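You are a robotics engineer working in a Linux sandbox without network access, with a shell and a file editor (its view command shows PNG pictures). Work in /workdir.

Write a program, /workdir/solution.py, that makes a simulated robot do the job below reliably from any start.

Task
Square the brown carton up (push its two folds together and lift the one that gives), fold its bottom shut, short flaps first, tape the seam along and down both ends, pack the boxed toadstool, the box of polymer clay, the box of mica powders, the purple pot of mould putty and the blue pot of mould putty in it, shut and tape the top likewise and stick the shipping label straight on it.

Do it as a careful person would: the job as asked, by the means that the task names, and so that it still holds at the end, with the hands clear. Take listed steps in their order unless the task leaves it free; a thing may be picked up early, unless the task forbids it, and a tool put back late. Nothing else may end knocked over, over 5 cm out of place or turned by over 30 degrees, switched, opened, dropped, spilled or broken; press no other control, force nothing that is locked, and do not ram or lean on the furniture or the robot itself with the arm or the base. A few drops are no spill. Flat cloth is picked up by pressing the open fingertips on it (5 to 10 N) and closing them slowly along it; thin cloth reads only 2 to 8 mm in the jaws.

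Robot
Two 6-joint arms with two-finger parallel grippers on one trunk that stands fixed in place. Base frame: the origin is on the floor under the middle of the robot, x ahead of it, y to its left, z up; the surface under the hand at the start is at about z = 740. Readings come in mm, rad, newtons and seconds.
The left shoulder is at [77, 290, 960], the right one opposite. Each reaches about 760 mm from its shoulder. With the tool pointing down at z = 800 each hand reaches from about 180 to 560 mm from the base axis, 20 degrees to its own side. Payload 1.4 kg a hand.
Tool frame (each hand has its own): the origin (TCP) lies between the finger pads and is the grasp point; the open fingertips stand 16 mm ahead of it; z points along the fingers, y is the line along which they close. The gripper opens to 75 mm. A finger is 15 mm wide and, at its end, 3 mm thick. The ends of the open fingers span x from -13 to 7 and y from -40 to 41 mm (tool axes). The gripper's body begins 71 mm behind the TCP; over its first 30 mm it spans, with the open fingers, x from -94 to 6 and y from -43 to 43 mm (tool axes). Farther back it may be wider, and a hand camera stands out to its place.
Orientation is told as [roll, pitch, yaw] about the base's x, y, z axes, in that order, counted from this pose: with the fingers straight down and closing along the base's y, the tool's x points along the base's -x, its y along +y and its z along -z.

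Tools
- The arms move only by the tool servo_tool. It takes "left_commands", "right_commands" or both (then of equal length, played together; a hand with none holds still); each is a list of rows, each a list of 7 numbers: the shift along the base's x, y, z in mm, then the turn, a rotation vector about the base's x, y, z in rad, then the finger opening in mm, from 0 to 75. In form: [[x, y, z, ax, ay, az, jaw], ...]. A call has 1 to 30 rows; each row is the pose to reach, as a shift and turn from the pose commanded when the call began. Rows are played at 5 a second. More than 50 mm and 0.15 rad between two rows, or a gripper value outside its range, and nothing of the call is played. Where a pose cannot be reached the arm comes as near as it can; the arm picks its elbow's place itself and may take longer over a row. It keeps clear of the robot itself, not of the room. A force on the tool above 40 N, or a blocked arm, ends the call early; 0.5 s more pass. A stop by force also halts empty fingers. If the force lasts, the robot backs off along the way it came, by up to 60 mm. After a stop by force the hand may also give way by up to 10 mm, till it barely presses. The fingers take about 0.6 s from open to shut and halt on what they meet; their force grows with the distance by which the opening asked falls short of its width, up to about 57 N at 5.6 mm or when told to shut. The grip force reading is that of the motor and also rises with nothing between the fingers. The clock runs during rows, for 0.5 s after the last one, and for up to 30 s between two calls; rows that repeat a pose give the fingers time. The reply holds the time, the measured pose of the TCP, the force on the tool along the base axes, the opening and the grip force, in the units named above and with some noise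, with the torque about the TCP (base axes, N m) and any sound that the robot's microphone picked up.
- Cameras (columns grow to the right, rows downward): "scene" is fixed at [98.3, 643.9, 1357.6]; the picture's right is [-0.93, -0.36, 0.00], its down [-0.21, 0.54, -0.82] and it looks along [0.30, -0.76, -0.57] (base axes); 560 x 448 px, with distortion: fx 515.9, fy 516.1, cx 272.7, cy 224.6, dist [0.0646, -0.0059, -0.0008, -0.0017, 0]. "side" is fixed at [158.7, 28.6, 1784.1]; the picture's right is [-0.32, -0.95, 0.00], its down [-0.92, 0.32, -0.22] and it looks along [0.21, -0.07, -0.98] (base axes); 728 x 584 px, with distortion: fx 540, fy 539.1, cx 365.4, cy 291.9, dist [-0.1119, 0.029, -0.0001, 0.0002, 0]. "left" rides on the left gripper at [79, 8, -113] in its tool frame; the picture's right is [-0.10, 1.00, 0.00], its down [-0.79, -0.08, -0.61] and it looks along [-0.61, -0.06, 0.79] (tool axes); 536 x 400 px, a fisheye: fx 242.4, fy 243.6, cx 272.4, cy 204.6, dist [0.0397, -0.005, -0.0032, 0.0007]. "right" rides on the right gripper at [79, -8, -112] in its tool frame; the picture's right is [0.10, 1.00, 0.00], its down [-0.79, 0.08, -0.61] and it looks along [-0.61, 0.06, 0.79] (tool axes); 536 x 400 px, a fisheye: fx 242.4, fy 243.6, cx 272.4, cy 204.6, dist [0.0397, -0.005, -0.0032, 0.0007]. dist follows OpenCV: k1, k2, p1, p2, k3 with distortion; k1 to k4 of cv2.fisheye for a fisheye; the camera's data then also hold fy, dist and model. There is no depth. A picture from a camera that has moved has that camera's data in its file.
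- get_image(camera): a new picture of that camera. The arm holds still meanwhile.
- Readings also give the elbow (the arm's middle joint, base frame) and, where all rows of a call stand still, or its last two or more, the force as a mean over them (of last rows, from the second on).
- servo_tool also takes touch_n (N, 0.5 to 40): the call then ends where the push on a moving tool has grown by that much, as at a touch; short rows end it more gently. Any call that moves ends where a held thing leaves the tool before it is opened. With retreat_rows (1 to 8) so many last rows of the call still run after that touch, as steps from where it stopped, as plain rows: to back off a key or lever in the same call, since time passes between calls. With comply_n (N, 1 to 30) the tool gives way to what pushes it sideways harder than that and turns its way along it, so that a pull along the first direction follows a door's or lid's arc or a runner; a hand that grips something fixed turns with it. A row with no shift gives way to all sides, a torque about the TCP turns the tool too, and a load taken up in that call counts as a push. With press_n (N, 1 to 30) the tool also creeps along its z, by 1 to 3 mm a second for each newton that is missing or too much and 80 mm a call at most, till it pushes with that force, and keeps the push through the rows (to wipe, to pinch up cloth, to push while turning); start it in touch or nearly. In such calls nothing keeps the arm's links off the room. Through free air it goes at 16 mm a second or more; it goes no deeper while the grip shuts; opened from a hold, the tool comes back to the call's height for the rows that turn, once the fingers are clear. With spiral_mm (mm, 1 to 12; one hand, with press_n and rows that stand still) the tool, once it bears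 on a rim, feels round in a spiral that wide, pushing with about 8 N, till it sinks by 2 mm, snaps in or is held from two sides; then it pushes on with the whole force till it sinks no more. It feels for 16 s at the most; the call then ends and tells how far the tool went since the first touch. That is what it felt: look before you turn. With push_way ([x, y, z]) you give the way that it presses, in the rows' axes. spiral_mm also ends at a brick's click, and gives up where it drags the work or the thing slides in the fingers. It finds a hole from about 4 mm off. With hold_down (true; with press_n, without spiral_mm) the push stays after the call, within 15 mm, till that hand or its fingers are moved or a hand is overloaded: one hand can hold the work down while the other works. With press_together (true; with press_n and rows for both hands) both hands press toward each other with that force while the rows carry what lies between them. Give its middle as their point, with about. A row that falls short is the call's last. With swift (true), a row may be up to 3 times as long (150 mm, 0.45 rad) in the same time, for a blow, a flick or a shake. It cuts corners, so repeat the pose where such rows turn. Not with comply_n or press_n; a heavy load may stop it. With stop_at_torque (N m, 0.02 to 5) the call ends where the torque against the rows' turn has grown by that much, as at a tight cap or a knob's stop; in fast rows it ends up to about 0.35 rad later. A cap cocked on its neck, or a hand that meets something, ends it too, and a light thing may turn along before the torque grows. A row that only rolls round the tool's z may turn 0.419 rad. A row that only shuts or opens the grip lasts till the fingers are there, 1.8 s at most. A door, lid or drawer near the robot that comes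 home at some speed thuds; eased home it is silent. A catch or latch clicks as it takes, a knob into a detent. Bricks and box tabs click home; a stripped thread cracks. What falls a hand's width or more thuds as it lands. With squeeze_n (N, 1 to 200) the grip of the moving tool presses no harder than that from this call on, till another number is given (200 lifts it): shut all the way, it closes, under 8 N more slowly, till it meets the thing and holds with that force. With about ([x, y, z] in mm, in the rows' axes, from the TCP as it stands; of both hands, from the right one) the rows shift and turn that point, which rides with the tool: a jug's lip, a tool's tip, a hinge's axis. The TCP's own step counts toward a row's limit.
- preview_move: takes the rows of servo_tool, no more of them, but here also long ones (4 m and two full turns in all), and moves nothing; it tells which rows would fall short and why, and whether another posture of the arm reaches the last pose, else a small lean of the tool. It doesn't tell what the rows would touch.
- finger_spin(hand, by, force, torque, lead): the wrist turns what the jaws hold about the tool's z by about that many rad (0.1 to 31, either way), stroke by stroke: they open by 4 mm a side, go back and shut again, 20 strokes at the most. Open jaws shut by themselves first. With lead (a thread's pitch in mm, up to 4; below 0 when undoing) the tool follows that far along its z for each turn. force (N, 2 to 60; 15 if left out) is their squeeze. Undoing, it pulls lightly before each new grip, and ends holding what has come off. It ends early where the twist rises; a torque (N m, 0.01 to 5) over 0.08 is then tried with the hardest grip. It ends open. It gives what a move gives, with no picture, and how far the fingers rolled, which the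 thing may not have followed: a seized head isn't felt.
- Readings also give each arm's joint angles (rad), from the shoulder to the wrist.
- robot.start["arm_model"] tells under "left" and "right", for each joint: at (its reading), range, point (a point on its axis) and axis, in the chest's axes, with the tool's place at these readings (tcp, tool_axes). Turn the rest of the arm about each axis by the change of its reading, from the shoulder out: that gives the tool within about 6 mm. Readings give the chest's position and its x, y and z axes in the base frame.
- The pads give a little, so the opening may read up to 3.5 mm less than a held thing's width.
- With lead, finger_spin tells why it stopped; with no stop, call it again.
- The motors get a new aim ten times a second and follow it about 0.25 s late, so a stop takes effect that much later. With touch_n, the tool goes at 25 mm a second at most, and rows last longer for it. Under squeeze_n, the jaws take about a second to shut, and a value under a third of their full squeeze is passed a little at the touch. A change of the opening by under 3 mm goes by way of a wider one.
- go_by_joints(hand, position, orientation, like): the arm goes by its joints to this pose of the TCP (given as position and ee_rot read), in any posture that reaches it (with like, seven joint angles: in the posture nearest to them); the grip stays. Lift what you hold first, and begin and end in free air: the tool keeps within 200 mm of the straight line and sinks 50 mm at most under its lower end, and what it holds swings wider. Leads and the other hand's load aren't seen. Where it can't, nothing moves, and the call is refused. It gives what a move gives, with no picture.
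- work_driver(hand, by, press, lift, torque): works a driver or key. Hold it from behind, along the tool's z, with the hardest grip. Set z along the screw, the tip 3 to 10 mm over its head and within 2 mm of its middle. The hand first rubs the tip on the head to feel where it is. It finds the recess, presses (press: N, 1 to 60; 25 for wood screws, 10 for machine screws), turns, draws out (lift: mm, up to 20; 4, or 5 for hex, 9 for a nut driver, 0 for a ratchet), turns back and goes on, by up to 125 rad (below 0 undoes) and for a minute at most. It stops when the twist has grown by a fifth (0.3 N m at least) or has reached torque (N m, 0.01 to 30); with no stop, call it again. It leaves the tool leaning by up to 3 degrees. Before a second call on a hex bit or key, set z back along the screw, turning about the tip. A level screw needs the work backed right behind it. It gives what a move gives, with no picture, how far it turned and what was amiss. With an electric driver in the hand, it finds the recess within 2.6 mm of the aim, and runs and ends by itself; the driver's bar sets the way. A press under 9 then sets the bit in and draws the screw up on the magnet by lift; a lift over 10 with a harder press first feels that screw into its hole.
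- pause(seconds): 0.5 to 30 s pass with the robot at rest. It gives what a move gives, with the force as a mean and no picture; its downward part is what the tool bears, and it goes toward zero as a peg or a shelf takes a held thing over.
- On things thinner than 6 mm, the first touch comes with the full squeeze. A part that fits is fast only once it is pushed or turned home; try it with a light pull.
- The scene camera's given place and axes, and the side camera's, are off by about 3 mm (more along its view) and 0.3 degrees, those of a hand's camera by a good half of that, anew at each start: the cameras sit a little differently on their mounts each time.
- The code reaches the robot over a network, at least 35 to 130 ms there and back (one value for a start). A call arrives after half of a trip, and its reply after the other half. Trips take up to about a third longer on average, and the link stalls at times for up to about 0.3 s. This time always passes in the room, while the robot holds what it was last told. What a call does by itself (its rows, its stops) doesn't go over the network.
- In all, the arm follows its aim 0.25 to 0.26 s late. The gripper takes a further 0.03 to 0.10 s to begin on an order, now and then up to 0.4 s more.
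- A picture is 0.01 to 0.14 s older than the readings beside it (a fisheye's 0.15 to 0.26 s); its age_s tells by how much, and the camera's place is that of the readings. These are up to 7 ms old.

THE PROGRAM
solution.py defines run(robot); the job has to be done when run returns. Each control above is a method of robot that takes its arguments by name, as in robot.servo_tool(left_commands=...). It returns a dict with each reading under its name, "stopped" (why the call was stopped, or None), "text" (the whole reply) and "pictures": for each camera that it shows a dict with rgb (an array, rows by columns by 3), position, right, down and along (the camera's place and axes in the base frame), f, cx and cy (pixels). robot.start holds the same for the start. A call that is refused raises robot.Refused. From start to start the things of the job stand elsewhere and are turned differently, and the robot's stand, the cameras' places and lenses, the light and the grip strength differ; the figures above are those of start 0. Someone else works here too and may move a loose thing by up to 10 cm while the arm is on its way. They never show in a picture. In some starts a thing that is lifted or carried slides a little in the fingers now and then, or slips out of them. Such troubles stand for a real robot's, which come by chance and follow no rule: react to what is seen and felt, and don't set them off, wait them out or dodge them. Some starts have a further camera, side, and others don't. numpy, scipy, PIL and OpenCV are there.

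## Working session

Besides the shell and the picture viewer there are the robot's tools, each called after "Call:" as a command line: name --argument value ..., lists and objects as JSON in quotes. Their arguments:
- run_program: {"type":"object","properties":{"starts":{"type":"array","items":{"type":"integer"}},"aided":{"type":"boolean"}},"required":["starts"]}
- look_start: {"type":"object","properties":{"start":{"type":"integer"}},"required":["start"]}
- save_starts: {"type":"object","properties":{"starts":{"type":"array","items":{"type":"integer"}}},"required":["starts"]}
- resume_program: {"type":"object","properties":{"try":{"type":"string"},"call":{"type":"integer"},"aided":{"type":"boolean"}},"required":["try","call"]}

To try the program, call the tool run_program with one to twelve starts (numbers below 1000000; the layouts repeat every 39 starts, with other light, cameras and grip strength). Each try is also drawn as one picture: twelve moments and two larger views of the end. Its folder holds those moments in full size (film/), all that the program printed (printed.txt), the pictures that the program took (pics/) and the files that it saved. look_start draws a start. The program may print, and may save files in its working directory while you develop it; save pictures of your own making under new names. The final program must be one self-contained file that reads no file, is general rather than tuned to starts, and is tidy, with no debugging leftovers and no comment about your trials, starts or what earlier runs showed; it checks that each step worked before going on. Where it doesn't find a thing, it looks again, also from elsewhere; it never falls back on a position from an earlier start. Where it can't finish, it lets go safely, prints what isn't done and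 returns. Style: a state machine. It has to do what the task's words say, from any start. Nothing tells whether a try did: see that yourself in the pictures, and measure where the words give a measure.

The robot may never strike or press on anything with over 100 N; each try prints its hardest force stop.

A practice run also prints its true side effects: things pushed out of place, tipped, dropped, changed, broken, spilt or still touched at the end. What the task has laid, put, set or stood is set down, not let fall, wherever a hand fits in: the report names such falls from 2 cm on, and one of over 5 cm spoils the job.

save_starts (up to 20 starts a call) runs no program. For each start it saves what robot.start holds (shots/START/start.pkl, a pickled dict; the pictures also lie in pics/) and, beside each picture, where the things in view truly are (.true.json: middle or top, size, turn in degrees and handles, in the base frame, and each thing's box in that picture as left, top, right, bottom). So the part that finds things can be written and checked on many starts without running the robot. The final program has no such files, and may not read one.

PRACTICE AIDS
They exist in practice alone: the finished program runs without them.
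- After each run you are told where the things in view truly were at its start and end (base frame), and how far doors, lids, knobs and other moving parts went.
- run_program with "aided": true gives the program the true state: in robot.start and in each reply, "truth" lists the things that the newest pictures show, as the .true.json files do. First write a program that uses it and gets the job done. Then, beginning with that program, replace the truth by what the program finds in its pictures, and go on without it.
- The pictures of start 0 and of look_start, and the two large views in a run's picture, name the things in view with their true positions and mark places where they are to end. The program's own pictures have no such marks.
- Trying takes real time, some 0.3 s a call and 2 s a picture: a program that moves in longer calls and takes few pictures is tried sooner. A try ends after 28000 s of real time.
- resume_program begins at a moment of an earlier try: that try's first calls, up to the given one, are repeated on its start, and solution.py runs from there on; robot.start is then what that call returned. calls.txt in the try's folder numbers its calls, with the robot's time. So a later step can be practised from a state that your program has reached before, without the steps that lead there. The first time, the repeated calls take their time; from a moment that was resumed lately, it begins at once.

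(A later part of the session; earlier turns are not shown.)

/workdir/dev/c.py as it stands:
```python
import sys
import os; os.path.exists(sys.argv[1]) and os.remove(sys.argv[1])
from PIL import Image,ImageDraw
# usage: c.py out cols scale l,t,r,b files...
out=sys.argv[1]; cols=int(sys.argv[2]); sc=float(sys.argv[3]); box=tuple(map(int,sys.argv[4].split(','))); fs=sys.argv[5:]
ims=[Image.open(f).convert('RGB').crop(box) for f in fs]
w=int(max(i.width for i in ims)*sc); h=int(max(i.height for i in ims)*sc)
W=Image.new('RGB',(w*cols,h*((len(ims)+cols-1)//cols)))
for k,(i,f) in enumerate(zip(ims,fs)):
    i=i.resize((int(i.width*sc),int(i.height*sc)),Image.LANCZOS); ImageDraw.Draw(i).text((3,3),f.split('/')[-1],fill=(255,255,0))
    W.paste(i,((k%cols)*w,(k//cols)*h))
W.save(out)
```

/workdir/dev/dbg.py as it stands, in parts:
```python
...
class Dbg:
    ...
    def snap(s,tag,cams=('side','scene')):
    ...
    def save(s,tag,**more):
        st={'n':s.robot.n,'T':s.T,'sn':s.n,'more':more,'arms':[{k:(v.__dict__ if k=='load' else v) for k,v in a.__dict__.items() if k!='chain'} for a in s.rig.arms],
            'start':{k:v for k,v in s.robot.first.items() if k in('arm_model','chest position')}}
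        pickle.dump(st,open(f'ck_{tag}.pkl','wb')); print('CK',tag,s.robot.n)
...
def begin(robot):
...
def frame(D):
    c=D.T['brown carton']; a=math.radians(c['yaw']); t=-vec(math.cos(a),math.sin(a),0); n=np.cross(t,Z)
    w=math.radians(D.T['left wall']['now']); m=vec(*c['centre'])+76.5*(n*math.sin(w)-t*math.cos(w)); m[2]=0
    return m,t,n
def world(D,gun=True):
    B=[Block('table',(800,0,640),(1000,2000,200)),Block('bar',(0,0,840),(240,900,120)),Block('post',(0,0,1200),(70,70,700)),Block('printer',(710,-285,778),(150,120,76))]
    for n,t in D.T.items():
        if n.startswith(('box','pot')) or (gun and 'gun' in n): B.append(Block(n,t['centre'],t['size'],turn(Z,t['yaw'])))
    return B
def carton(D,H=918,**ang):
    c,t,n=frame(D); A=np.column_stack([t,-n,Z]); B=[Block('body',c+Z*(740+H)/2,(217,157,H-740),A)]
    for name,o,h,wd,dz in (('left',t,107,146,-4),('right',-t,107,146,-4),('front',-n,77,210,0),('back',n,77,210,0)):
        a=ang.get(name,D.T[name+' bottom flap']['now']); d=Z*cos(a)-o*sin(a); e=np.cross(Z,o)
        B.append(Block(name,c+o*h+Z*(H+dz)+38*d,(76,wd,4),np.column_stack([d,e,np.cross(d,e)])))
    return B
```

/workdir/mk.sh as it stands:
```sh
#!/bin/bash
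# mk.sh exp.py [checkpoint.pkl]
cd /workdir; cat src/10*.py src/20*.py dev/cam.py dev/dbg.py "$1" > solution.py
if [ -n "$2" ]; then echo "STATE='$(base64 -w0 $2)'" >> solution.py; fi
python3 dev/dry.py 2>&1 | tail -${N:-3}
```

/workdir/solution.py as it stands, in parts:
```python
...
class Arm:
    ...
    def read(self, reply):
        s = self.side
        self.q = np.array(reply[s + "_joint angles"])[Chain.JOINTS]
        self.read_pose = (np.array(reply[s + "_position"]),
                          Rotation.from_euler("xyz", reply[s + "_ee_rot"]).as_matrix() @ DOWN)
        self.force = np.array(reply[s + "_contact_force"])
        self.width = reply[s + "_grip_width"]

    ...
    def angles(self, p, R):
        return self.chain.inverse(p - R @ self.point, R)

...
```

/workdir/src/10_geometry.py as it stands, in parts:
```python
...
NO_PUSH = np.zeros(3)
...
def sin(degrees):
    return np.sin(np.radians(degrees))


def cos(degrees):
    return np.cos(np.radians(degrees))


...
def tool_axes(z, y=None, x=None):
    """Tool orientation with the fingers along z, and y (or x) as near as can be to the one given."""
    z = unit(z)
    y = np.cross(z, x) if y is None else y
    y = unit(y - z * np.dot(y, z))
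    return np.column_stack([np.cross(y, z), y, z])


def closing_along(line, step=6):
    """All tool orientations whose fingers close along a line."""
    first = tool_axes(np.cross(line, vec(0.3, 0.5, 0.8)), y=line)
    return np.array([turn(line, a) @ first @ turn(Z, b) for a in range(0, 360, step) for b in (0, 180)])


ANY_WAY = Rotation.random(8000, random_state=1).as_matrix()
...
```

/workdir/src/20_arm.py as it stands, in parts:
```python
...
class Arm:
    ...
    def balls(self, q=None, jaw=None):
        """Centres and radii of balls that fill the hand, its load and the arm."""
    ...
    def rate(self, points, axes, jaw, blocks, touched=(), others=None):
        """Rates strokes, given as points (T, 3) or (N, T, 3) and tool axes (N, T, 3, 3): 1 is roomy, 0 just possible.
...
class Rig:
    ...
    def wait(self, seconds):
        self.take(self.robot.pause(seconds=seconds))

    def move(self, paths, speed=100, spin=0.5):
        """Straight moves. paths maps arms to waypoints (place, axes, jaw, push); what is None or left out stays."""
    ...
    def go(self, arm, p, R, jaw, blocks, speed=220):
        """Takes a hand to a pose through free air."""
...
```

View /workdir/pics/a.png

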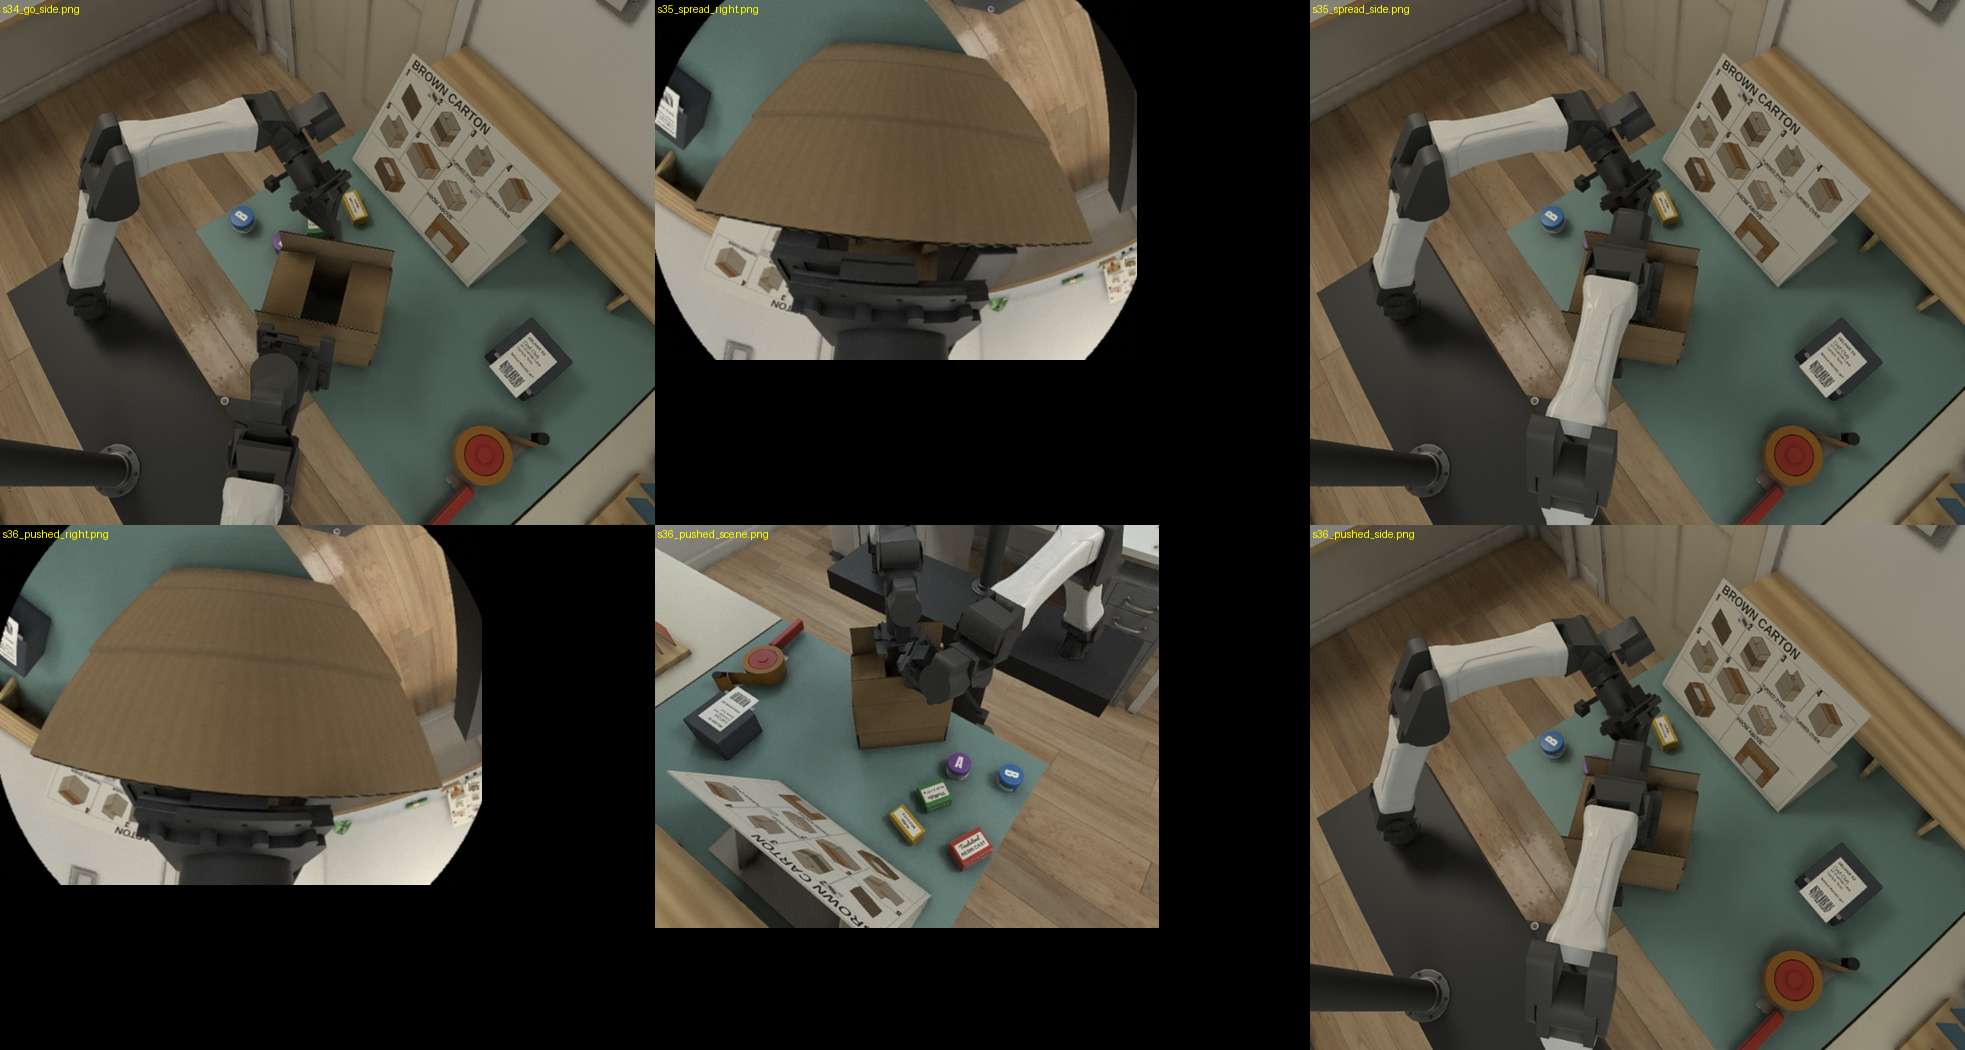

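```bash
cd /workdir && cat dev/e11.py; for r in runs/01[4-9]* runs/02[01]*; do echo == $r; tail -n 14 $r/printed.txt | cut -c1-150; done; cat dev/e14.py
```

```text
def run(robot):
    robot,rig,L,R,D=begin(robot)
    c,t,n=frame(D); H=914
    def at(a,ang,r=55,f=5): 
        s,k=math.sin(math.radians(ang)),math.cos(math.radians(ang))
        return (c+a.sign*t*(107-r*s+8*k)+Z*(H+r*k+2*s),None,None,-f*(Z*s+a.sign*t*k*.5))
    for a in (L,R):
        Rv=tool_axes(-Z-a.sign*t*.05+n*.15,x=a.sign*t)
        rig.move({a:[(at(a,30)[0]+20*Z,Rv,30)]+[at(a,g,f=min(5,(g-40)/10)) for g in range(40,111,10)]},speed=80); D.snap('f110',('side',))
        for top in (125,140) if a is L else (125,140,150):
            rig.move({a:[at(a,g) for g in range(top-10,top+1,5)]},speed=60); D.snap('f%d'%top,('side','scene'))
        if a is R: robot.pause(seconds=8)
        rig.move({a:[at(a,g,f=0) for g in range(top,20,-10)]},speed=60); D.snap('rel',('side',))
        rig.move({a:[(a.p+60*Z+a.sign*t*120,)]})
    D.save('short'); D.snap('end')
== runs/014_start1
push15 bbf=0 bw=165.6 fbf=0 lbf=0 ltf=0 lw=14.4 rbf=-0 rtf=-0 ([505, 45, 742], -90.0, 0) l d[-4.3  2.6 -2. ] F[-2. 14.  7.] w0 r d[ 0.8 10.5  4.3] F[ 
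a95 bbf=0 bw=84.3 fbf=0.1 lbf=0 ltf=0.1 lw=95.7 rbf=-0 rtf=-0 ([505, 43, 743], -90.0, 1) l d[-3.   4.9 -1.8] F[-1.  4.  7.] w0 r d[3.2 2.3 2.8] F[ 3. 
CK a95 10
left off bbf=0 btf=0 bw=84.7 fbf=0.1 lbf=0 lw=95.3 rbf=-0 rtf=-0 ([504, 42, 742], -89.0, 0) l d[-0.7 -1.3 -2. ] F[ 6.  1. -1.] w0 r d[2.9 1.1 1.5] F[ 
a115 bbf=0 btf=0 bw=65.7 fbf=0.1 lbf=0 lw=114.3 rbf=-0 rtf=-0 rw=114.3  l d[-0.7 -0.5 -2.1] F[ 5.  1. -0.] w0 r d[ 0.1 -0.5  3.1] F[ 1. -2.  3.] w10
a130 bbf=0 btf=-0 bw=49.6 fbf=0.1 lbf=0 rbf=-0 rtf=-0 rw=130.4 ([504, 42, 742], -89.0, 0) l d[-0.7 -0.5 -2.1] F[ 4. -1. -1.] w0 r d[-0.5  1.   2.3] F[
a145 bbf=0 bw=45 fbf=0.3 ftf=0 lbf=0 rbf=-0 rtf=-0 rw=135 ([505, 50, 742], -90.0, 0) l d[-0.7 -0.5 -2.1] F[ 4. -0. -0.] w0 r d[ 7.2 -6.9 21.8] F[-8. -
a160 bbf=0 bw=45 fbf=0.3 ftf=0.1 lbf=0 rbf=-0 rtf=-0 rw=135 ([511, 75, 742], -90.0, 0) l d[-0.7 -0.5 -2.1] F[ 6.  2. -0.] w0 r d[13.8 -0.3 55.1] F[-4.
rel bbf=0 btf=-0.3 bw=94.5 lbf=0 ltf=1.2 lw=85.5 rbf=-0 rtf=-0 ([507, 58, 742], -90.0, 0) l d[-1.2 -0.7 -2.4] F[ 4.  1. -1.] w0 r d[-1.6  0.9 -2.6] F[
rel bbf=0 btf=-0.3 bw=94.5 lbf=0 ltf=1.2 lw=85.5 rbf=-0 rtf=-0 ([507, 58, 742], -90.0, 0) l d[-1.2 -0.7 -2.4] F[ 4.  1. -1.] w0 r d[-1.6  0.9 -2.6] F[
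rel bbf=0 btf=-0.3 bw=94.5 lbf=0 ltf=1.2 lw=85.5 rbf=-0 rtf=-0 ([507, 58, 742], -90.0, 0) l d[-1.2 -0.7 -2.4] F[ 4.  1. -1.] w0 r d[-1.6  0.9 -2.6] F[
rel bbf=0 btf=-0.3 bw=94.5 lbf=0 ltf=1.2 lw=85.5 rbf=-0 rtf=-0 ([507, 58, 742], -90.0, 0) l d[-1.2 -0.7 -2.4] F[ 4.  1. -1.] w0 r d[-1.6  0.9 -2.6] F[
== runs/015_start1
a135 bbf=0 bw=45 fbf=0.1 ftf=0 lbf=0 rbf=-0 rtf=-0 rw=135 ([504, 42, 742], -89.0, 0) l d[-0.8 -0.5 -2.1] F[ 4.  1. -1.] w0 r d[0.1 0.8 3.1] F[-9. -4. 
rel bbf=0 btf=-0 bw=103.1 lbf=0 lw=76.9 rbf=-0 rtf=-0 rw=76.9 ([504, 43, 742], -89.0, 0) l d[-0.8 -0.5 -2.1] F[ 4. -0. -1.] w0 r d[-1.2  0.1  0.4] F[ 
squeeze bbf=0 bw=95.8 lbf=6.2 ltf=1.3 lw=84.2 rbf=-0 rtf=-0 rw=84.2 ([508, 47, 744], -85.0, 1) l d[-5.9 -4.6 -3.2] F[-7.  9.  3.] w66 r d[1.5 2.6 3.3]
turned bbf=0 bw=83.6 lbf=9.2 ltf=1.3 lw=96.4 rbf=1.5 rtf=-0 rw=96.4 ([350, -70, 868], -75.0, 80) l d[ 8.6 -4.   8. ] F[-1.  6.  4.] w66 r d[-1.2  1.7 
set bbf=0 bw=87.1 lbf=8.8 ltf=1.3 lw=92.9 rbf=1.5 rtf=-0 rw=92.9 ([350, -73, 868], -72.0, 86) l d[ 5.9 -5.9 14.2] F[-3.  7.  3.] w66 r d[ 6.1  2.9 10.
free bbf=0 btf=-0 bw=97 lbf=1.4 ltf=1.3 lw=83 rbf=1.4 rtf=-0 rw=83 ([342, -65, 866], -69.0, 90) l d[-0.6 -1.5  1.1] F[ 5. -2. -1.] w66 r d[-0.4  0.1  
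CK stood 27
{'left wall': [379.0, 54.0, 866.0], 'back wall': [491.0, -28.0, 866.0], 'right wall': [454.0, -146.0, 866.0]}
== runs/016_start1
ready bbf=0 bw=97 fbf=0.1 lbf=1.4 lw=83 rbf=1.4 rtf=-0 rw=83 ([342, -65, 866], -69.0, 90) l d[-0.3  0.3 -0.1] F[-2.  3. -2.] w0 r d[ 0.7  1.3 -1.9] F[
f60 bbf=-3 bw=142.8 fbf=-6.5 lbf=9.8 ltf=1.3 lw=37.2 rbf=5.7 rw=37.2 ([356, -47, 866], -39.0, 90) l d[-1.2  5.8  4.8] F[-5.  6.  1.] w0 r d[ 14.7 -10.
rel bbf=-1.4 bw=122.2 fbf=-1.4 lbf=1.5 ltf=1.3 lw=57.8 rbf=1.5 rw=57.8 ([353, -65, 866], -38.0, 90) l d[ 0.6 -0.9  0.6] F[ 3. -2.  1.] w0 r d[ 0.4 -0.
f90 bbf=-1.1 bw=160.9 fbf=-1.9 lbf=3.1 ltf=1.2 lw=19.1 rbf=2.3 rw=19.1 ([340, -45, 866], -26.0, 90) l d[2.4 2.4 5.9] F[2. 0. 5.] w0 r d[15.2 -4.9 15.1
rel bbf=-0.3 bw=130.6 fbf=-0.2 lbf=1.4 ltf=1.2 lw=49.4 rbf=1.4 rw=49.4 ([331, -61, 866], -19.0, 90) l d[-1.5  0.7 -2.6] F[ 4. -4.  1.] w0 r d[ 0.1 -0.
f120 bbf=2.6 bw=157.7 fbf=3.1 ftf=0.6 lbf=-1.7 lw=22.3 rbf=-1.1 rw=22.3 ([345, -84, 866], 4.0, 90) l d[10.9 -8.2 18. ] F[ 1. -0.  5.] w0 r d[3.3 0.6 4
rel bbf=1.4 bw=128.9 fbf=1.5 ftf=0.6 lbf=-1.3 lw=51.1 rbf=-1.1 rw=51.1 ([404, -129, 866], 14.0, 90) l d[ 1.1 -1.  -0.4] F[ 5. -4.  1.] w0 r d[-0.7 -0.
f150 bbf=2.2 btf=-0.1 bw=148.8 fbf=2.2 ftf=0.6 lbf=-1.2 lw=31.2 rw=31.2 ([387, -99, 866], 27.0, 90) l d[ 9.2 -5.  16.4] F[ 0. -0.  3.] w0 r d[1.2 3.6 
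rel bbf=1.5 btf=-0.3 bw=128.8 fbf=1.4 lbf=-0.6 lw=51.2 rbf=-1.2 rw=51.2 ([369, -87, 866], 23.0, 90) l d[ 0.3 -0.7  1.2] F[ 5. -5.  3.] w0 r d[-0.9 -1.
CK short 50
end bbf=1.5 btf=-0.3 bw=128.8 fbf=1.4 lbf=-0.6 lw=51.2 rbf=-1.2 rw=51.2 ([369, -87, 866], 23.0, 90) l d[-0.5 -0.9 -0.8] F[-2. -1. -4.] w0 r d[-0.5 -0.
== runs/017_start1
f0 bbf=0 bw=97.6 fbf=0.1 lbf=1.6 ltf=1.3 lw=82.4 rbf=1.6 rw=82.4 ([342, -64, 866], -68.0, 90) l d[-1.6  0.6 -2.5] F[-4.  3. -3.] w50 r d[ 1.7 -1.4 -1.
f10 bbf=0 bw=96.2 fbf=0.1 lbf=5.3 ltf=1.3 lw=83.8 rbf=6 rw=83.8 ([345, -69, 866], -68.0, 90) l d[-2.1  2.8 -1.9] F[-5.  5. -3.] w50 r d[ 5.4 -4.8  1. 
f20 bbf=0 bw=96.4 fbf=0.1 lbf=11.7 ltf=1.3 lw=83.7 rbf=10.9 rw=83.6 ([346, -69, 866], -67.0, 90) l d[-3.6  5.3 -1.5] F[-4.  4. -0.] w50 r d[ 8.9 -9.6 
f30 bbf=0 bw=96.6 fbf=0.1 lbf=19.6 ltf=1.3 lw=83.4 rbf=17.4 rw=83.4 ([346, -69, 866], -67.0, 90) l d[-5.2  6.5 -0.9] F[-6.  7. -1.] w50 r d[ 12.1 -12.
f45 bbf=-0.9 bw=96.5 fbf=-1.4 lbf=33.8 ltf=1.3 lw=83.5 rbf=30.5 rw=83.5 ([346, -69, 866], -67.0, 90) l d[-5.3  5.5  0.9] F[-5.  5.  0.] w50 r d[ 13.3 
f60 bbf=-2.2 bw=96.3 fbf=-2.6 lbf=43.1 ltf=1.3 lw=83.7 rbf=40.7 rw=83.7 ([347, -68, 866], -67.0, 90) l d[-1.7 -1.4 11.5] F[-2.  4.  7.] w50 r d[10.8 -
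rel bbf=-1.5 bw=93.6 fbf=-1.5 lbf=21.9 lw=86.4 rbf=18.6 rtf=-0 rw=86.4 ([346, -69, 866], -68.0, 90) l d[ 0.7 -0.2 -0.3] F[ 5. -4.  2.] w50 r d[ 0.  -0
f90 bbf=-1.5 bw=93.6 fbf=-2.4 lbf=67.8 ltf=1.3 lw=86.4 rbf=61.2 rw=86.4 ([347, -66, 866], -68.0, 90) l d[ 0.4  0.7 14.4] F[-1.  3.  9.] w50 r d[ 3.8 -
rel bbf=-1.4 bw=93.5 fbf=-1.5 lbf=39 lw=86.5 rbf=36.7 rtf=-0 rw=86.5 ([346, -66, 866], -68.0, 90) l d[ 0.2 -0.1  0.2] F[ 5. -2.  3.] w50 r d[ 0.   0.5
f120 bbf=-1.4 bw=92.6 fbf=-1.5 lbf=89.2 lw=87.4 rbf=92.7 rtf=-0 rw=87.4 ([347, -67, 866], -68.0, 90) l d[  7.  -11.2  19.3] F[ 1. -1.  5.] w50 r d[-2.
rel bbf=-1.4 bw=93 fbf=-1.5 lbf=49.2 lw=87 rbf=52.7 rtf=-0 rw=87 ([346, -67, 866], -68.0, 90) l d[ 1.8 -0.2 -0.5] F[ 5. -4.  2.] w50 r d[-0.4 -0.4 -2.
CK short 54
end bbf=-1.4 bw=93 fbf=-1.5 lbf=49.2 lw=87 rbf=52.7 rtf=-0 rw=87 ([346, -67, 866], -68.0, 90) l d[ 0.1  1.1 -0.4] F[-0. -2. -3.] w50 r d[-0.7  0.2 -1.
== runs/018_start1
f110 bbf=-1.4 btf=1 bw=92.6 fbf=-1.5 ftf=0.7 lbf=122.2 ltf=1.3 lw=87.4 rbf=52.7 ([347, -68, 866], -68.0, 90) l d[-4.2  6.7 -2.9] F[ 8. -6.  7.] w30 r 
f125 bbf=-1.4 btf=0.9 bw=93.5 fbf=-1.5 ftf=0.8 lbf=133.9 ltf=1.3 lw=86.5 rbf=52.6 ([343, -61, 866], -69.0, 90) l d[-4.   4.9 -5.8] F[ 5. -5.  4.] w30 
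f140 bbf=-1.4 btf=0.8 bw=93.6 fbf=-1.4 ftf=0.8 lbf=135.2 ltf=1.3 lw=86.4 rbf=52.5 ([332, -38, 867], -73.0, 90) l d[-6.1  8.7 -5.8] F[ 5. -6.  3.] w30 
rel bbf=-1.4 bw=92.6 fbf=-1.4 ftf=0.6 lbf=86.4 ltf=1.3 lw=87.4 rbf=39.9 rw=87.4 ([336, -36, 866], -74.0, 90) l d[ 2.8 -1.6 -2.8] F[ 5. -7.  2.] w30 r 
f110 bbf=-1.4 btf=0.8 bw=92.5 fbf=-1.4 ftf=0.6 lbf=74.6 rbf=124.7 rtf=-0 rw=87.5 ([336, -36, 866], -74.0, 90) l d[-1.   0.1 -1.4] F[ 4. -3.  3.] w30 r
f125 bbf=-1.4 btf=0.8 bw=93 fbf=-1.4 ftf=0.7 lbf=74.5 rbf=140 rtf=-0 rw=87 ([340, -56, 880], -73.0, 90) l d[-1.   0.1 -1.4] F[ 3. -3.  2.] w30 r d[-0.
f140 bbf=-1.4 btf=0.8 bw=92.9 fbf=-1.4 ftf=0.7 lbf=77.3 rbf=135 rtf=-0 rw=87.1 ([344, -84, 866], -72.0, 90) l d[-1.   0.1 -1.4] F[ 3. -3.  2.] w30 r d
f150 bbf=-1.4 btf=0.8 bw=92.7 fbf=-1.4 ftf=0.6 lbf=80.3 rbf=136.1 rtf=-0 rw=87.3 ([347, -90, 866], -73.0, 90) l d[-1.   0.1 -1.4] F[ 3. -4.  3.] w30 r
rel bbf=-1.3 bw=92.6 fbf=-1.4 lbf=74.6 lw=87.4 rbf=98 rtf=-0 rw=87.4 ([349, -98, 866], -74.0, 90) l d[-1.6  0.1 -1.4] F[ 2. -2.  2.] w30 r d[-0.5 -0.5
CK short 80
end bbf=-1.3 bw=92.6 fbf=-1.4 lbf=74.6 lw=87.4 rbf=98 rtf=-0 rw=87.4 ([349, -98, 866], -74.0, 90) l d[-1.6  0.1 -1.4] F[ 2. -3.  2.] w30 r d[-0.3  0.6
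== runs/019_start1
NOTE 124.3 stopped in row 9 (left hand): the arm was blocked (hand on something outside); the commanded pose is now the measured one []
f55 bbf=-0.3 bw=92.5 fbf=0.9 ftf=-1.4 lbf=74.6 lw=87.5 rbf=80.2 rw=87.5 ([368, -99, 867], -71.0, 90) l d[0. 0. 0.] F[ 1. -1.  0.] w30 r d[0. 0. 0.] F[
rel bbf=-0.3 btf=1.2 bw=92.6 fbf=0.2 lbf=74.6 lw=87.4 rbf=80 rw=87.4 ([364, -100, 866], -67.0, 90) l d[-0.3  1.2 -1.6] F[ 4. -3. -0.] w30 r d[6.8 2.7 
L90 bbf=-0.3 btf=-0.8 bw=92.6 fbf=-0.7 lbf=129.3 lw=87.4 rbf=80 rw=87.4 ([340, -93, 867], -61.0, 90) l d[-10.8  12.9 -37.8] F[2. 1. 7.] w30 r d[6.8 2.
rel bbf=-1.7 btf=0.5 bw=92.8 fbf=-0.7 lbf=74.6 lw=87.2 rbf=79.9 rw=87.2 ([362, -66, 866], -58.0, 90) l d[ -7.1  -1.2 -10.1] F[ 3. -2.  0.] w30 r d[6.8
R90 bbf=-1.3 fbf=2 ftf=-0.4 lbf=74.5 lw=87.8 rbf=79.7 rtf=-0 rw=87.8 ([414, -16, 866], -74.0, 90) l d[-6.9 -0.7 -9.1] F[ 1. -2. -2.] w30 r d[-18.3  -9
rel0.5 bbf=-1.3 bw=92.2 fbf=1.4 ftf=-0.4 lbf=74.5 lw=87.8 rbf=79.7 rw=87.8 ([414, -16, 866], -74.0, 90) l d[-6.9 -0.7 -9.1] F[ 0. -1. -2.] w30 r d[5. 
R90 bbf=-1.3 fbf=1.7 ftf=-0.4 lbf=74.5 lw=87.7 rbf=79.7 rtf=-0 rw=87.7 ([416, -14, 866], -74.0, 90) l d[-6.9 -0.7 -9.1] F[ 1. -2. -1.] w30 r d[-18.  -
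rel5 bbf=-1.3 bw=92.3 fbf=1.5 ftf=-0.4 lbf=74.5 lw=87.7 rbf=79.7 rw=87.7 ([416, -14, 866], -74.0, 90) l d[-7.2 -0.6 -9.1] F[ 1. -2. -1.] w30 r d[8.2 3
R90 bbf=-1.3 fbf=1.8 ftf=-0.4 lbf=74.5 lw=87.8 rbf=79.7 rtf=-0 rw=87.8 ([417, -12, 866], -75.0, 90) l d[-7.  -0.  -9.1] F[ 1. -2. -1.] w30 r d[-19.  -
rel15 bbf=-1.3 bw=92.2 fbf=1.5 ftf=-0.4 lbf=74.5 lw=87.8 rbf=79.7 rw=87.8 ([417, -12, 866], -75.0, 90) l d[-7.1  0.  -8.1] F[ 1. -2. -1.] w30 r d[4.8 
R90 bbf=-1.3 fbf=1.6 ftf=-0.4 lbf=74.5 lw=87.7 rbf=79.7 rtf=-0 rw=87.7 ([418, -12, 866], -75.0, 90) l d[-7.1  0.  -8.1] F[ 0. -1.  0.] w30 r d[-20.9 -
rel30 bbf=-1.3 bw=92.3 fbf=1.4 ftf=-0.4 lbf=74.5 lw=87.7 rbf=79.7 rw=87.7 ([418, -12, 866], -75.0, 90) l d[-7.4 -0.  -7.3] F[ 1. -1. -1.] w30 r d[5.  
CK long 124
== runs/020_start1
== runs/021_start1
left hand would fall short: row 2 (row 2: joint 4 at its end (1 is at the shoulder); short by 830.0 mm and 0.0 rad; no clear posture reaches the last 
left 1.4754247734518025 [ 0.1 -0.9 -0.4]
right 1.423841974635249 [ 0.3  0.8 -0.5]
moved lbf=74 lw=89 rbf=80 ([364, -23, 866], -50.0, 90) l d[0 0 0] F[ 2 -2 -4] w60 r d[-1  0  1] F[-11   2   1] w60
CK moved 89
left 1.0762362665483585 [ 0.  -0.9 -0.5] [-0.3  0.5 -0.8]
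right 1.1373970194777014 [ 0.7  0.6 -0.5] [-0.4 -0.3 -0.9]
ready lbf=74 lw=89 rbf=80 ([364, -23, 866], -50.0, 90) l d[-3  1 -8] F[ 3  1 -1] w0 r d[-2 -1 -2] F[0 2 3] w60
f10 bbf=7 fbf=12 lbf=75 lw=90 rbf=80 ([361, -30, 866], -50.0, 90) l d[-5 -2 -3] F[10  4  2] w0 r d[4 1 5] F[-7 -6 -2] w60
f20 bbf=8 btf=5 fbf=13 lbf=75 lw=90 rbf=80 ([365, -27, 866], -50.0, 90) l d[ 7  7 -2] F[11  6  4] w0 r d[ 2 -1  6] F[-9 -7  3] w60
f35 bbf=9 btf=13 fbf=14 lbf=75 lw=90 rbf=80 ([374, -19, 866], -50.0, 91) l d[29 22  0] F[9 9 5] w0 r d[ 2 -2 14] F[-13 -11   5] w60
f50 bbf=9 btf=18 fbf=14 lbf=76 lw=90 rbf=80 ([382, -12, 867], -51.0, 92) l d[50 33  3] F[12 11  6] w0 r d[ 2 -2 23] F[-13  -9  12] w60
CK half 106
rel btf=6 lbf=75 lw=88 rbf=80 ([371, -21, 866], -48.0, 90) l d[ 0  1 -1] F[-10  -1  -4] w0 r d[2 1 1] F[3 2 1] w60
def run(robot):
    robot,rig,L,R,D=begin(robot)
    c,t,n=frame(D); W=world(D); C=carton(D)
    print(robot.preview_move(left_commands=[[0,0,0,0,0,0,30],[900,0,0,0,0,0,30]])["text"])
    c1=vec(425,15,0); yaw=22
    T=np.linspace(0,1,5); B=np.array([turn(Z,yaw*s) for s in T]); path={}
    for a in rig.arms:
        o=a.sign*t; P=c+T[:,None]*(c1-c)+B@o*111+Z*(872+10*(T>0)[:,None]); K=np.concatenate([closing_along(turn(t,r)@n) for r in range(0,180,15)])
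        sc=np.minimum(a.rate(P,B@K[:,None],60,W),a.rate(P[:1],K[:,None],60,W,C))-K[:,:,2]@o*.5; k=sc.argmax(); print(a.side,sc[k],K[k][:,2])
        rig.go(a,P[0]+25*o,K[k],60,W+C); path[a]=[(P[0],),(None,None,None,-6*o)]+[(p,b@K[k],None,-6*b@o) for p,b in zip(P,B)]+[(P[-1]-12*Z,),(None,None,None,NO_PUSH),(P[-1]+30*B[-1]@o-10*Z,)]
    rig.move(path,speed=50); D.snap('moved'); D.save('moved')
    c,t,n=frame(D); H=918; C=carton(D)
    def at(a,ang,r=62,f=4): return (c+a.sign*n*(77-r*sin(ang)+6*cos(ang))+Z*(H+r*cos(ang)+4*sin(ang)),None,None,-f*(Z*sin(ang)+a.sign*n*cos(ang)))
    for a in (L,R):
        K=ANY_WAY if a is L else closing_along(t); jaw=0 if a is L else 60
        half=Block('half',c-a.sign*n*50+Z*1000,(300,100,400),np.column_stack([t,-n,Z]))
        sc=np.min([a.rate(at(a,g)[0][None],K[:,None],jaw,W+[half],carton(D,front=g,back=g)) for g in (0,25,50)],0); k=sc.argmax(); print(a.side,sc[k],K[k][:,2],K[k][:,0])
        rig.go(a,at(a,-20)[0],K[k],jaw,W+C)
    D.snap('ready',('scene',))
    for g in (10,20,35,50):
        rig.move({a:[at(a,g-10),at(a,g)] for a in (L,R)},speed=50); D.snap('f%d'%g,('side','scene'))
    rig.move({a:[at(a,30,f=0),at(a,-10,f=0)] for a in (L,R)},speed=50); D.save('half'); D.snap('rel')
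```

```bash
cd /workdir && cat > dev/e16.py <<'EOF'
def run(robot):
    robot,rig,L,R,D=begin(robot); D.snap('go',('side',))
    c,t,n=frame(D); W=world(D); C=carton(D); H=918
    def at(a,ang,f=3,s=0,r=None):
        r=r or 68-max(ang,0)/4
        return (c+s*t+a.sign*n*(77-r*sin(ang)+6*cos(ang))+Z*(H+r*cos(ang)+4*sin(ang)),None,None,-f*Z*np.clip(ang/45,0,1))
    p=c-45*n+Z*905; K=closing_along(t,3)
    sweep=[carton(D,back=g)[-1] for g in (0,20,40,60,80)]+[C[3]]
    sc=R.rate(p[None],K[:,None],75,W+sweep); k=sc.argmax(); print(sc[k],K[k][:,2]@n,K[k][:,0]@n)
    rig.go(R,p+60*Z,K[k],75,W+C)
    rig.move({R:[(p,None,None,-3*Z)]},speed=40); D.snap('pushed',('side','right','scene'))
    K=ANY_WAY; ob=R.balls()
    sc=np.min([L.rate(at(L,g,s=40)[0][None],K[:,None],0,W,carton(D,back=g),ob) for g in (0,30,60,90)],0); k=sc.argmax(); print(sc[k],K[k][:,2],K[k][:,0])
    rig.go(L,at(L,-20,s=40)[0],K[k],0,W+C)
    for g in (20,40,60,90):
        rig.move({L:[at(L,h,6,40) for h in (g-10,g)]},speed=50); D.snap('f%d'%g,('side','scene'))
    rig.move({L:[(None,None,None,-9*Z)],R:[(p+60*Z,None,None,NO_PUSH)]}); D.snap('out'); D.save('back')
    c,t,n=frame(D); ob=L.balls()
    sc=np.min([R.rate(at(R,g,s=-10)[0][None],K[:,None],0,W,carton(D,front=g),ob) for g in (0,30,60,90)],0); k=sc.argmax(); print(sc[k],K[k][:,2],K[k][:,0])
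    rig.go(R,at(R,-20,s=-10)[0],K[k],0,W+carton(D))
    for g in (30,60,90):
        rig.move({R:[at(R,h,6,-10) for h in (g-20,g-10,g)]},speed=50); D.snap('f%d'%g,('side','scene'))
    rig.move({R:[(None,None,None,-9*Z)]}); rig.wait(30); D.snap('shut'); D.save('shut')
    rig.move({a:[at(a,g,0,s,50) for g in (90,70,50,30,10)] for a,s in((L,40),(R,-10))}); D.snap('rel'); D.save('rel')
EOF
./mk.sh dev/e16.py runs/021_start1/ck_half.pkl
```

```text
  File "/workdir/solution.py", line 380, in go
    raise Trouble(f"the {arm.side} hand cannot reach {p.round()}")
solution.Trouble: the right hand cannot reach [406.   8. 965.]
```

```bash
cd /workdir && N=12 ./mk.sh dev/e16.py runs/021_start1/ck_half.pkl | head -5; cat dev/dry.py; cat > /tmp/t.py <<'EOF'
import sys; sys.path.insert(0,'/workdir'); sys.path.insert(0,'/workdir/dev')
import solution as S
from solution import *
def run(robot):
    robot,rig,L,R,D=begin(robot)
    c,t,n=frame(D); W=world(D); C=carton(D); print(c,t,n)
    K=closing_along(t,6)
    sweep=[carton(D,back=g)[-1] for g in (0,20,40,60,80)]+[C[3]]
    for off in (-55,-45,-35,-25):
        p=c+off*n+Z*905
        sc=R.rate(np.array([p,p+45*Z]),K[:,None],75,W+sweep)
        for k in np.argsort(-sc)[:3]: print(off,'%.2f %.2f %.2f'%(sc[k],K[k][:,2]@n,K[k][:,0]@n),np.degrees(R.angles(p,K[k])))
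S.run=run
exec(open('/workdir/dev/dry.py').read())
EOF
python3 /tmp/t.py
```

```text
-0.44326178620891027 0.1322289320872517 -0.9912192035665296
Traceback (most recent call last):
  File "/workdir/dev/dry.py", line 30, in <module>
    t=time.time(); S.run(f); print('time',f.r['time'],'cpu',time.time()-t)
                   ~~~~~^^^
import sys,pickle,os,numpy as np,time
sys.path.insert(0,'/workdir'); import solution as S
class Fake:
    class Refused(Exception): pass
    def __init__(s,n):
        s.start=pickle.load(open(f'/workdir/shots/{n}/start.pkl','rb'))
        from lib0 import truth
        s.start['truth']=truth(n) if not hasattr(S,'STATE') else []; s.r=dict(s.start); s.r['text']='time'
        s.ch={k:S.Chain(s.start,k) for k in ('left','right')}
        s.q={k:np.array(s.start[k+'_joint angles'])[S.Chain.JOINTS] for k in s.ch}; s.cmd={k:s.ch[k].forward(s.q[k])[:2] for k in s.ch}
        if hasattr(S,'STATE'):
            import base64
            for d in pickle.loads(base64.b64decode(S.STATE))['arms']: s.cmd[d['side']]=d['sent']
    def servo_tool(s,**k):
        for a in s.ch:
            if a+'_commands' in k:
                p,R=s.cmd[a]
                for row in k[a+'_commands']:
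                    s.cmd[a]=(p+row[:3],S.rot(row[3:6])@R); s.q[a]=s.ch[a].inverse(*s.cmd[a])
                s.r[a+'_joint angles']=np.insert(s.q[a],2,0); s.r[a+'_grip_width']=row[6]; s.r[a+'_position']=s.cmd[a][0]
                s.r[a+'_ee_rot']=S.Rotation.from_matrix(s.cmd[a][1]@S.DOWN).as_euler('xyz'); n=len(k[a+'_commands'])
        s.r['time']+=n/5+.5
        return dict(s.r)
    def pause(s,seconds): s.r['time']+=seconds; return dict(s.r)
    def get_image(s,camera): return dict(s.r)
    def preview_move(s,**k): return dict(s.r)
    def go_by_joints(s,**k): return dict(s.r)
f=Fake(int(sys.argv[1]) if len(sys.argv)>1 else 1); os.makedirs('/tmp/dry',exist_ok=True); os.chdir('/tmp/dry')
S.Dbg.snap=lambda s,*a:{}
t=time.time(); S.run(f); print('time',f.r['time'],'cpu',time.time()-t)
[441.   36.7   0. ] [-0.6  0.8 -0. ] [ 0.8  0.6 -0. ]
-55 -0.98 0.24 -0.97 [41.8 37.6 67.4 61.4 90.7  2.7]
-55 -1.12 0.88 -0.48 [ 43.    7.  135.8 -24.4  93.5   1.9]
-55 -1.19 0.83 -0.56 [ 42.8   7.5 129.4 -12.5  93.2   2.2]
-45 -0.73 0.24 -0.97 [41.7 40.4 62.8 63.3 90.6  2.7]
-45 -0.83 0.83 -0.56 [ 42.7   9.5 127.1 -12.1  93.1   2.1]
-45 -1.00 0.88 -0.48 [ 42.9   8.9 133.5 -24.   93.4   1.9]
-35 -0.52 0.24 -0.97 [41.7 43.3 57.7 65.4 90.6  2.6]
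-35 -0.69 0.34 -0.94 [41.8 35.8 71.1 53.5 90.9  2.6]
-35 -0.82 0.61 -0.79 [ 42.2  19.7 101.4  21.3  91.9   2.5]
-25 -0.21 0.24 -0.97 [41.6 46.6 52.  67.8 90.6  2.5]
-25 -0.59 0.34 -0.94 [41.7 38.4 66.8 55.2 90.9  2.6]
-25 -0.65 0.52 -0.85 [42.  26.4 89.2 32.9 91.6  2.5]
time 0.0 cpu 0.0205228328704834
```

```bash
cd /workdir && python3 - <<'EOF'
s=open('dev/e16.py').read()
s=s.replace("p=c-45*n+Z*905","p=c-32*n+Z*905").replace("sc=R.rate(p[None],K[:,None],75,W+sweep)","sc=R.rate(np.array([p,p+45*Z]),K[:,None],75,W+sweep)").replace("rig.go(R,p+60*Z","rig.go(R,p+45*Z").replace("R:[(p+60*Z,None,None,NO_PUSH)]","R:[(p+45*Z,None,None,NO_PUSH)]")
open('dev/e16.py','w').write(s)
EOF
N=8 ./mk.sh dev/e16.py runs/021_start1/ck_half.pkl
```

```text
-0.3546043780363423 0.23511518827213307 -0.971967513985812
-0.4288263579316443 [ 0.4 -0.8 -0.4] [-0.8 -0.1 -0.6]
CK back 114
1.2205578077828443 [ 0.7  0.3 -0.7] [-0.7  0.1 -0.7]
CK shut 121
CK rel 122
time 63.300000000000004 cpu 1.3746702671051025
```

```bash
cd /workdir && python3 - <<'EOF'
s=open('dev/e16.py').read()
s=s.replace("carton(D,back=g),ob) for g in (0,30,60,90)]","carton(D,back=g),ob if g<70 else None) for g in (0,30,55,90)]")
s=s.replace("for g in (20,40,60,90):","for g in (20,40,60):")
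s=s.replace("rig.move({L:[(None,None,None,-9*Z)],R:[(p+45*Z,None,None,NO_PUSH)]}); D.snap('out'); D.save('back')","rig.move({R:[(p+45*Z-10*n,None,None,NO_PUSH)]}); D.snap('out'); rig.go(R,c-130*n+1010*Z,tool_axes(n-Z,x=-n),0,W+carton(D)); rig.move({L:[at(L,h,7,40) for h in (70,80,90)]}); D.snap('back'); D.save('back')")
open('dev/e16.py','w').write(s)
EOF
N=8 ./mk.sh dev/e16.py runs/021_start1/ck_half.pkl
```

```text
-0.3546043780363423 0.23511518827213307 -0.971967513985812
-0.4288263579316443 [ 0.4 -0.8 -0.4] [-0.8 -0.1 -0.6]
CK back 115
1.2205578077828443 [ 0.7  0.3 -0.7] [-0.7  0.1 -0.7]
CK shut 121
CK rel 122
time 62.50000000000001 cpu 1.2373075485229492
```

```bash
cd /workdir && sed -i 's/carton(D,back=g),ob if/carton(D,back=g,left=90,right=90),ob if/; s/carton(D,front=g),ob)/carton(D,front=g,left=90,right=90,back=90),ob)/' dev/e16.py && N=8 ./mk.sh dev/e16.py runs/021_start1/ck_half.pkl
```

```text
-0.3546043780363423 0.23511518827213307 -0.971967513985812
0.971516422045548 [ 0.  -0.9 -0.4] [-0.9  0.1 -0.4]
CK back 115
1.230626865535247 [ 0.7  0.1 -0.7] [-0.7  0.2 -0.7]
CK shut 121
CK rel 122
time 59.9 cpu 1.209765911102295
```

Call:
resume_program --try "021_start1" --call 106 --aided true

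```text
start 1: the program ran to its end; ended at 222 s after 40 calls; force stops 0; side effects: none; picture: runs/023_start1/film.png
truly, at the start (base frame, mm): brown carton middle [505.0, 35.0, 742.0], turned -90.0 degrees; boxed toadstool middle [611.0, 346.0, 761.0], turned 155.0 degrees; brown carton inside top [460.0, 35.0, 818.0], turned -90.0 degrees; box of polymer clay middle [553.0, 222.0, 757.0], turned -32.0 degrees; box of mica powders middle [638.0, 186.0, 756.0], turned -100.0 degrees; pot of mould putty middle [460.0, 227.0, 761.0], turned 107.0 degrees; pot of mould putty middle [417.0, 336.0, 761.0], turned 16.0 degrees; shipping label middle [675.0, -285.0, 815.0], turned -90.0 degrees; brown carton left bottom flap middle [420.0, 65.0, 748.0], turned to 0.0 degrees (shut 90.0, open 0.0); red tape gun middle [469.0, -378.0, 769.0], turned 6.0 degrees; brown carton front bottom flap middle [416.0, 35.0, 742.0], turned to 0.0 degrees (shut 90.0, open 0.0); brown carton left wall middle [505.0, 65.0, 748.0], turned to 2.0 degrees (shut 90.0, open 0.0); brown carton left top flap middle [590.0, 65.0, 748.0], turned to 0.0 degrees (shut 90.0, open 0.0); brown carton right bottom flap middle [420.0, -145.0, 744.0], turned to -0.0 degrees (shut 90.0, open 0.0); brown carton front top flap middle [594.0, 35.0, 742.0], turned to 0.0 degrees (shut 90.0, open 0.0); brown carton back bottom flap middle [416.0, -115.0, 751.0], turned to 0.0 degrees (shut 90.0, open 0.0)
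truly, at the end (base frame, mm): brown carton middle [352.0, -58.0, 866.0], turned -10.0 degrees; boxed toadstool middle [611.0, 346.0, 761.0], turned 155.0 degrees; brown carton inside top [366.0, 18.0, 911.0], turned -10.0 degrees; box of polymer clay middle [553.0, 222.0, 757.0], turned -32.0 degrees; box of mica powders middle [644.0, 212.0, 756.0], turned -105.0 degrees; pot of mould putty middle [460.0, 227.0, 761.0], turned 107.0 degrees; pot of mould putty middle [417.0, 336.0, 761.0], turned 16.0 degrees; shipping label middle [675.0, -285.0, 815.0], turned -90.0 degrees; brown carton front bottom flap middle [352.0, -57.0, 955.0], turned to 0.9 degrees (shut 90.0, open 0.0); brown carton back bottom flap middle [385.0, 92.0, 955.0], turned to 1.0 degrees (shut 90.0, open 0.0); brown carton back wall middle [386.0, 93.0, 866.0], turned to 92.5 degrees (shut 90.0, open 0.0); brown carton left bottom flap middle [300.0, 29.0, 924.0], turned to 74.2 degrees (shut 90.0, open 0.0); brown carton right bottom flap middle [437.0, 7.0, 920.0], turned to 79.3 degrees (shut 90.0, open 0.0); brown carton left wall middle [264.0, 37.0, 866.0], turned to 87.5 degrees (shut 90.0, open 0.0); brown carton right wall middle [474.0, -1.0, 866.0], turned to 87.5 degrees (shut 90.0, open 0.0); brown carton front top flap middle [352.0, -58.0, 778.0], turned to -0.1 degrees (shut 90.0, open 0.0)
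truly, parts that move: brown carton left bottom flap turns from 90 (shut) to 0 (open) degrees: 0 at the start, 0 to 102.2 on the way, 74.2 at the end; brown carton front bottom flap turns from 90 (shut) to 0 (open) degrees: 0 at the start, 0 to 11.7 on the way, 0.9 at the end; brown carton left wall turns from 90 (shut) to 0 (open) degrees: 2 at the start, 2 to 89.9 on the way, 87.5 at the end; brown carton left top flap turns from 90 (shut) to 0 (open) degrees: 0 at the start, 0 to 0.9 on the way, 0.8 at the end; brown carton right bottom flap turns from 90 (shut) to 0 (open) degrees: -0 at the start, -0 to 100.3 on the way, 79.3 at the end; brown carton front top flap turns from 90 (shut) to 0 (open) degrees: 0 at the start, -1 to 1.9 on the way, -0.1 at the end; brown carton back bottom flap turns from 90 (shut) to 0 (open) degrees: 0 at the start, 0 to 3.2 on the way, 1 at the end; brown carton back wall turns from 90 (shut) to 0 (open) degrees: 92.4 at the start, 90.1 to 92.6 on the way, 92.5 at the end
go btf=6 lbf=75 lw=88 rbf=80 ([371, -21, 866], -48.0, 90) l d[ 0  1 -1] F[-10  -1  -4] w0 r d[2 1 1] F[3 2 1] w60
0.45477391810712325 0.27778249844032665 -0.9606439941831988
pushed lbf=102 lw=88 rbf=99 ([371, -21, 866], -48.0, 90) l d[ 0  1 -1] F[-8 -1 -2] w0 r d[-2 -3 -1] F[4 4 3] w75
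0.9715164220454757 [ 0.  -0.9 -0.4] [-0.9  0.1 -0.4]
f20 bbf=3 lbf=102 lw=87 rbf=100 ([365, -29, 866], -42.0, 90) l d[  6   7 -17] F[8 3 0] w0 r d[-5 -5 -2] F[2 3 3] w75
f40 btf=6 lbf=102 lw=87 rbf=100 ([360, -40, 866], -37.0, 90) l d[  6  12 -29] F[7 3 0] w0 r d[-6 -7 -2] F[2 3 4] w75
f60 btf=5 lbf=102 lw=87 rbf=100 ([357, -46, 866], -34.0, 90) l d[  7  14 -29] F[7 4 2] w0 r d[-6 -7 -2] F[2 2 4] w75
out btf=4 lbf=85 lw=88 rbf=86 ([355, -49, 866], -34.0, 90) l d[  5  11 -28] F[6 2 1] w0 r d[ 2 -2 -3] F[-4 -4 -5] w75
back btf=3 lbf=82 lw=88 rbf=84 ([351, -56, 866], -33.0, 90) l d[ -3  10 -33] F[1 1 4] w0 r d[0 2 1] F[2 3 2] w0
CK back 129
1.2315136774452773 [ 0.7  0.3 -0.7] [-0.7  0.1 -0.7]
f30 btf=5 lbf=82 lw=88 rbf=80 ([358, -58, 867], -31.0, 90) l d[ -3  11 -34] F[0 0 2] w0 r d[-15 -19 -27] F[-3 -4 -1] w0
f60 btf=8 fbf=8 lbf=81 lw=88 rbf=80 ([366, -55, 866], -29.0, 90) l d[  2  14 -38] F[-4  1  0] w0 r d[-21 -28 -32] F[-4 -5  3] w0
f90 btf=8 fbf=12 lbf=77 lw=90 rbf=80 ([377, -51, 866], -26.0, 90) l d[  6  20 -41] F[-1  4  0] w0 r d[-17 -25 -31] F[0 0 5] w0
shut btf=7 fbf=11 lbf=76 lw=90 rbf=80 ([377, -51, 866], -26.0, 90) l d[  5  19 -40] F[-1  3  2] w0 r d[-22 -29 -37] F[-2 -3  5] w0
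CK shut 143
rel btf=5 lbf=74 lw=88 rbf=79 ([352, -57, 866], -10.0, 90) l d[ 0  1 -3] F[-8 -3 -2] w0 r d[-3 -4 -5] F[3 4 2] w0
CK rel 146
```

```bash
cd /workdir && python3 dev/c.py pics/a.png 3 2 180,150,480,430 runs/023_start1/s*_pushed_side.png runs/023_start1/s*_f20_side.png runs/023_start1/s38_f60_side.png; python3 dev/c.py pics/b.png 3 2 150,20,450,300 runs/023_start1/s*_pushed_scene.png runs/023_start1/s*_f20_scene.png runs/023_start1/s38_f60_scene.png; python3 -c "
import cv2,numpy as np
cv2.imwrite('pics/a.png',np.vstack([cv2.imread('pics/a.png'),cv2.imread('pics/b.png')]))"
```

```text
(no output)
```

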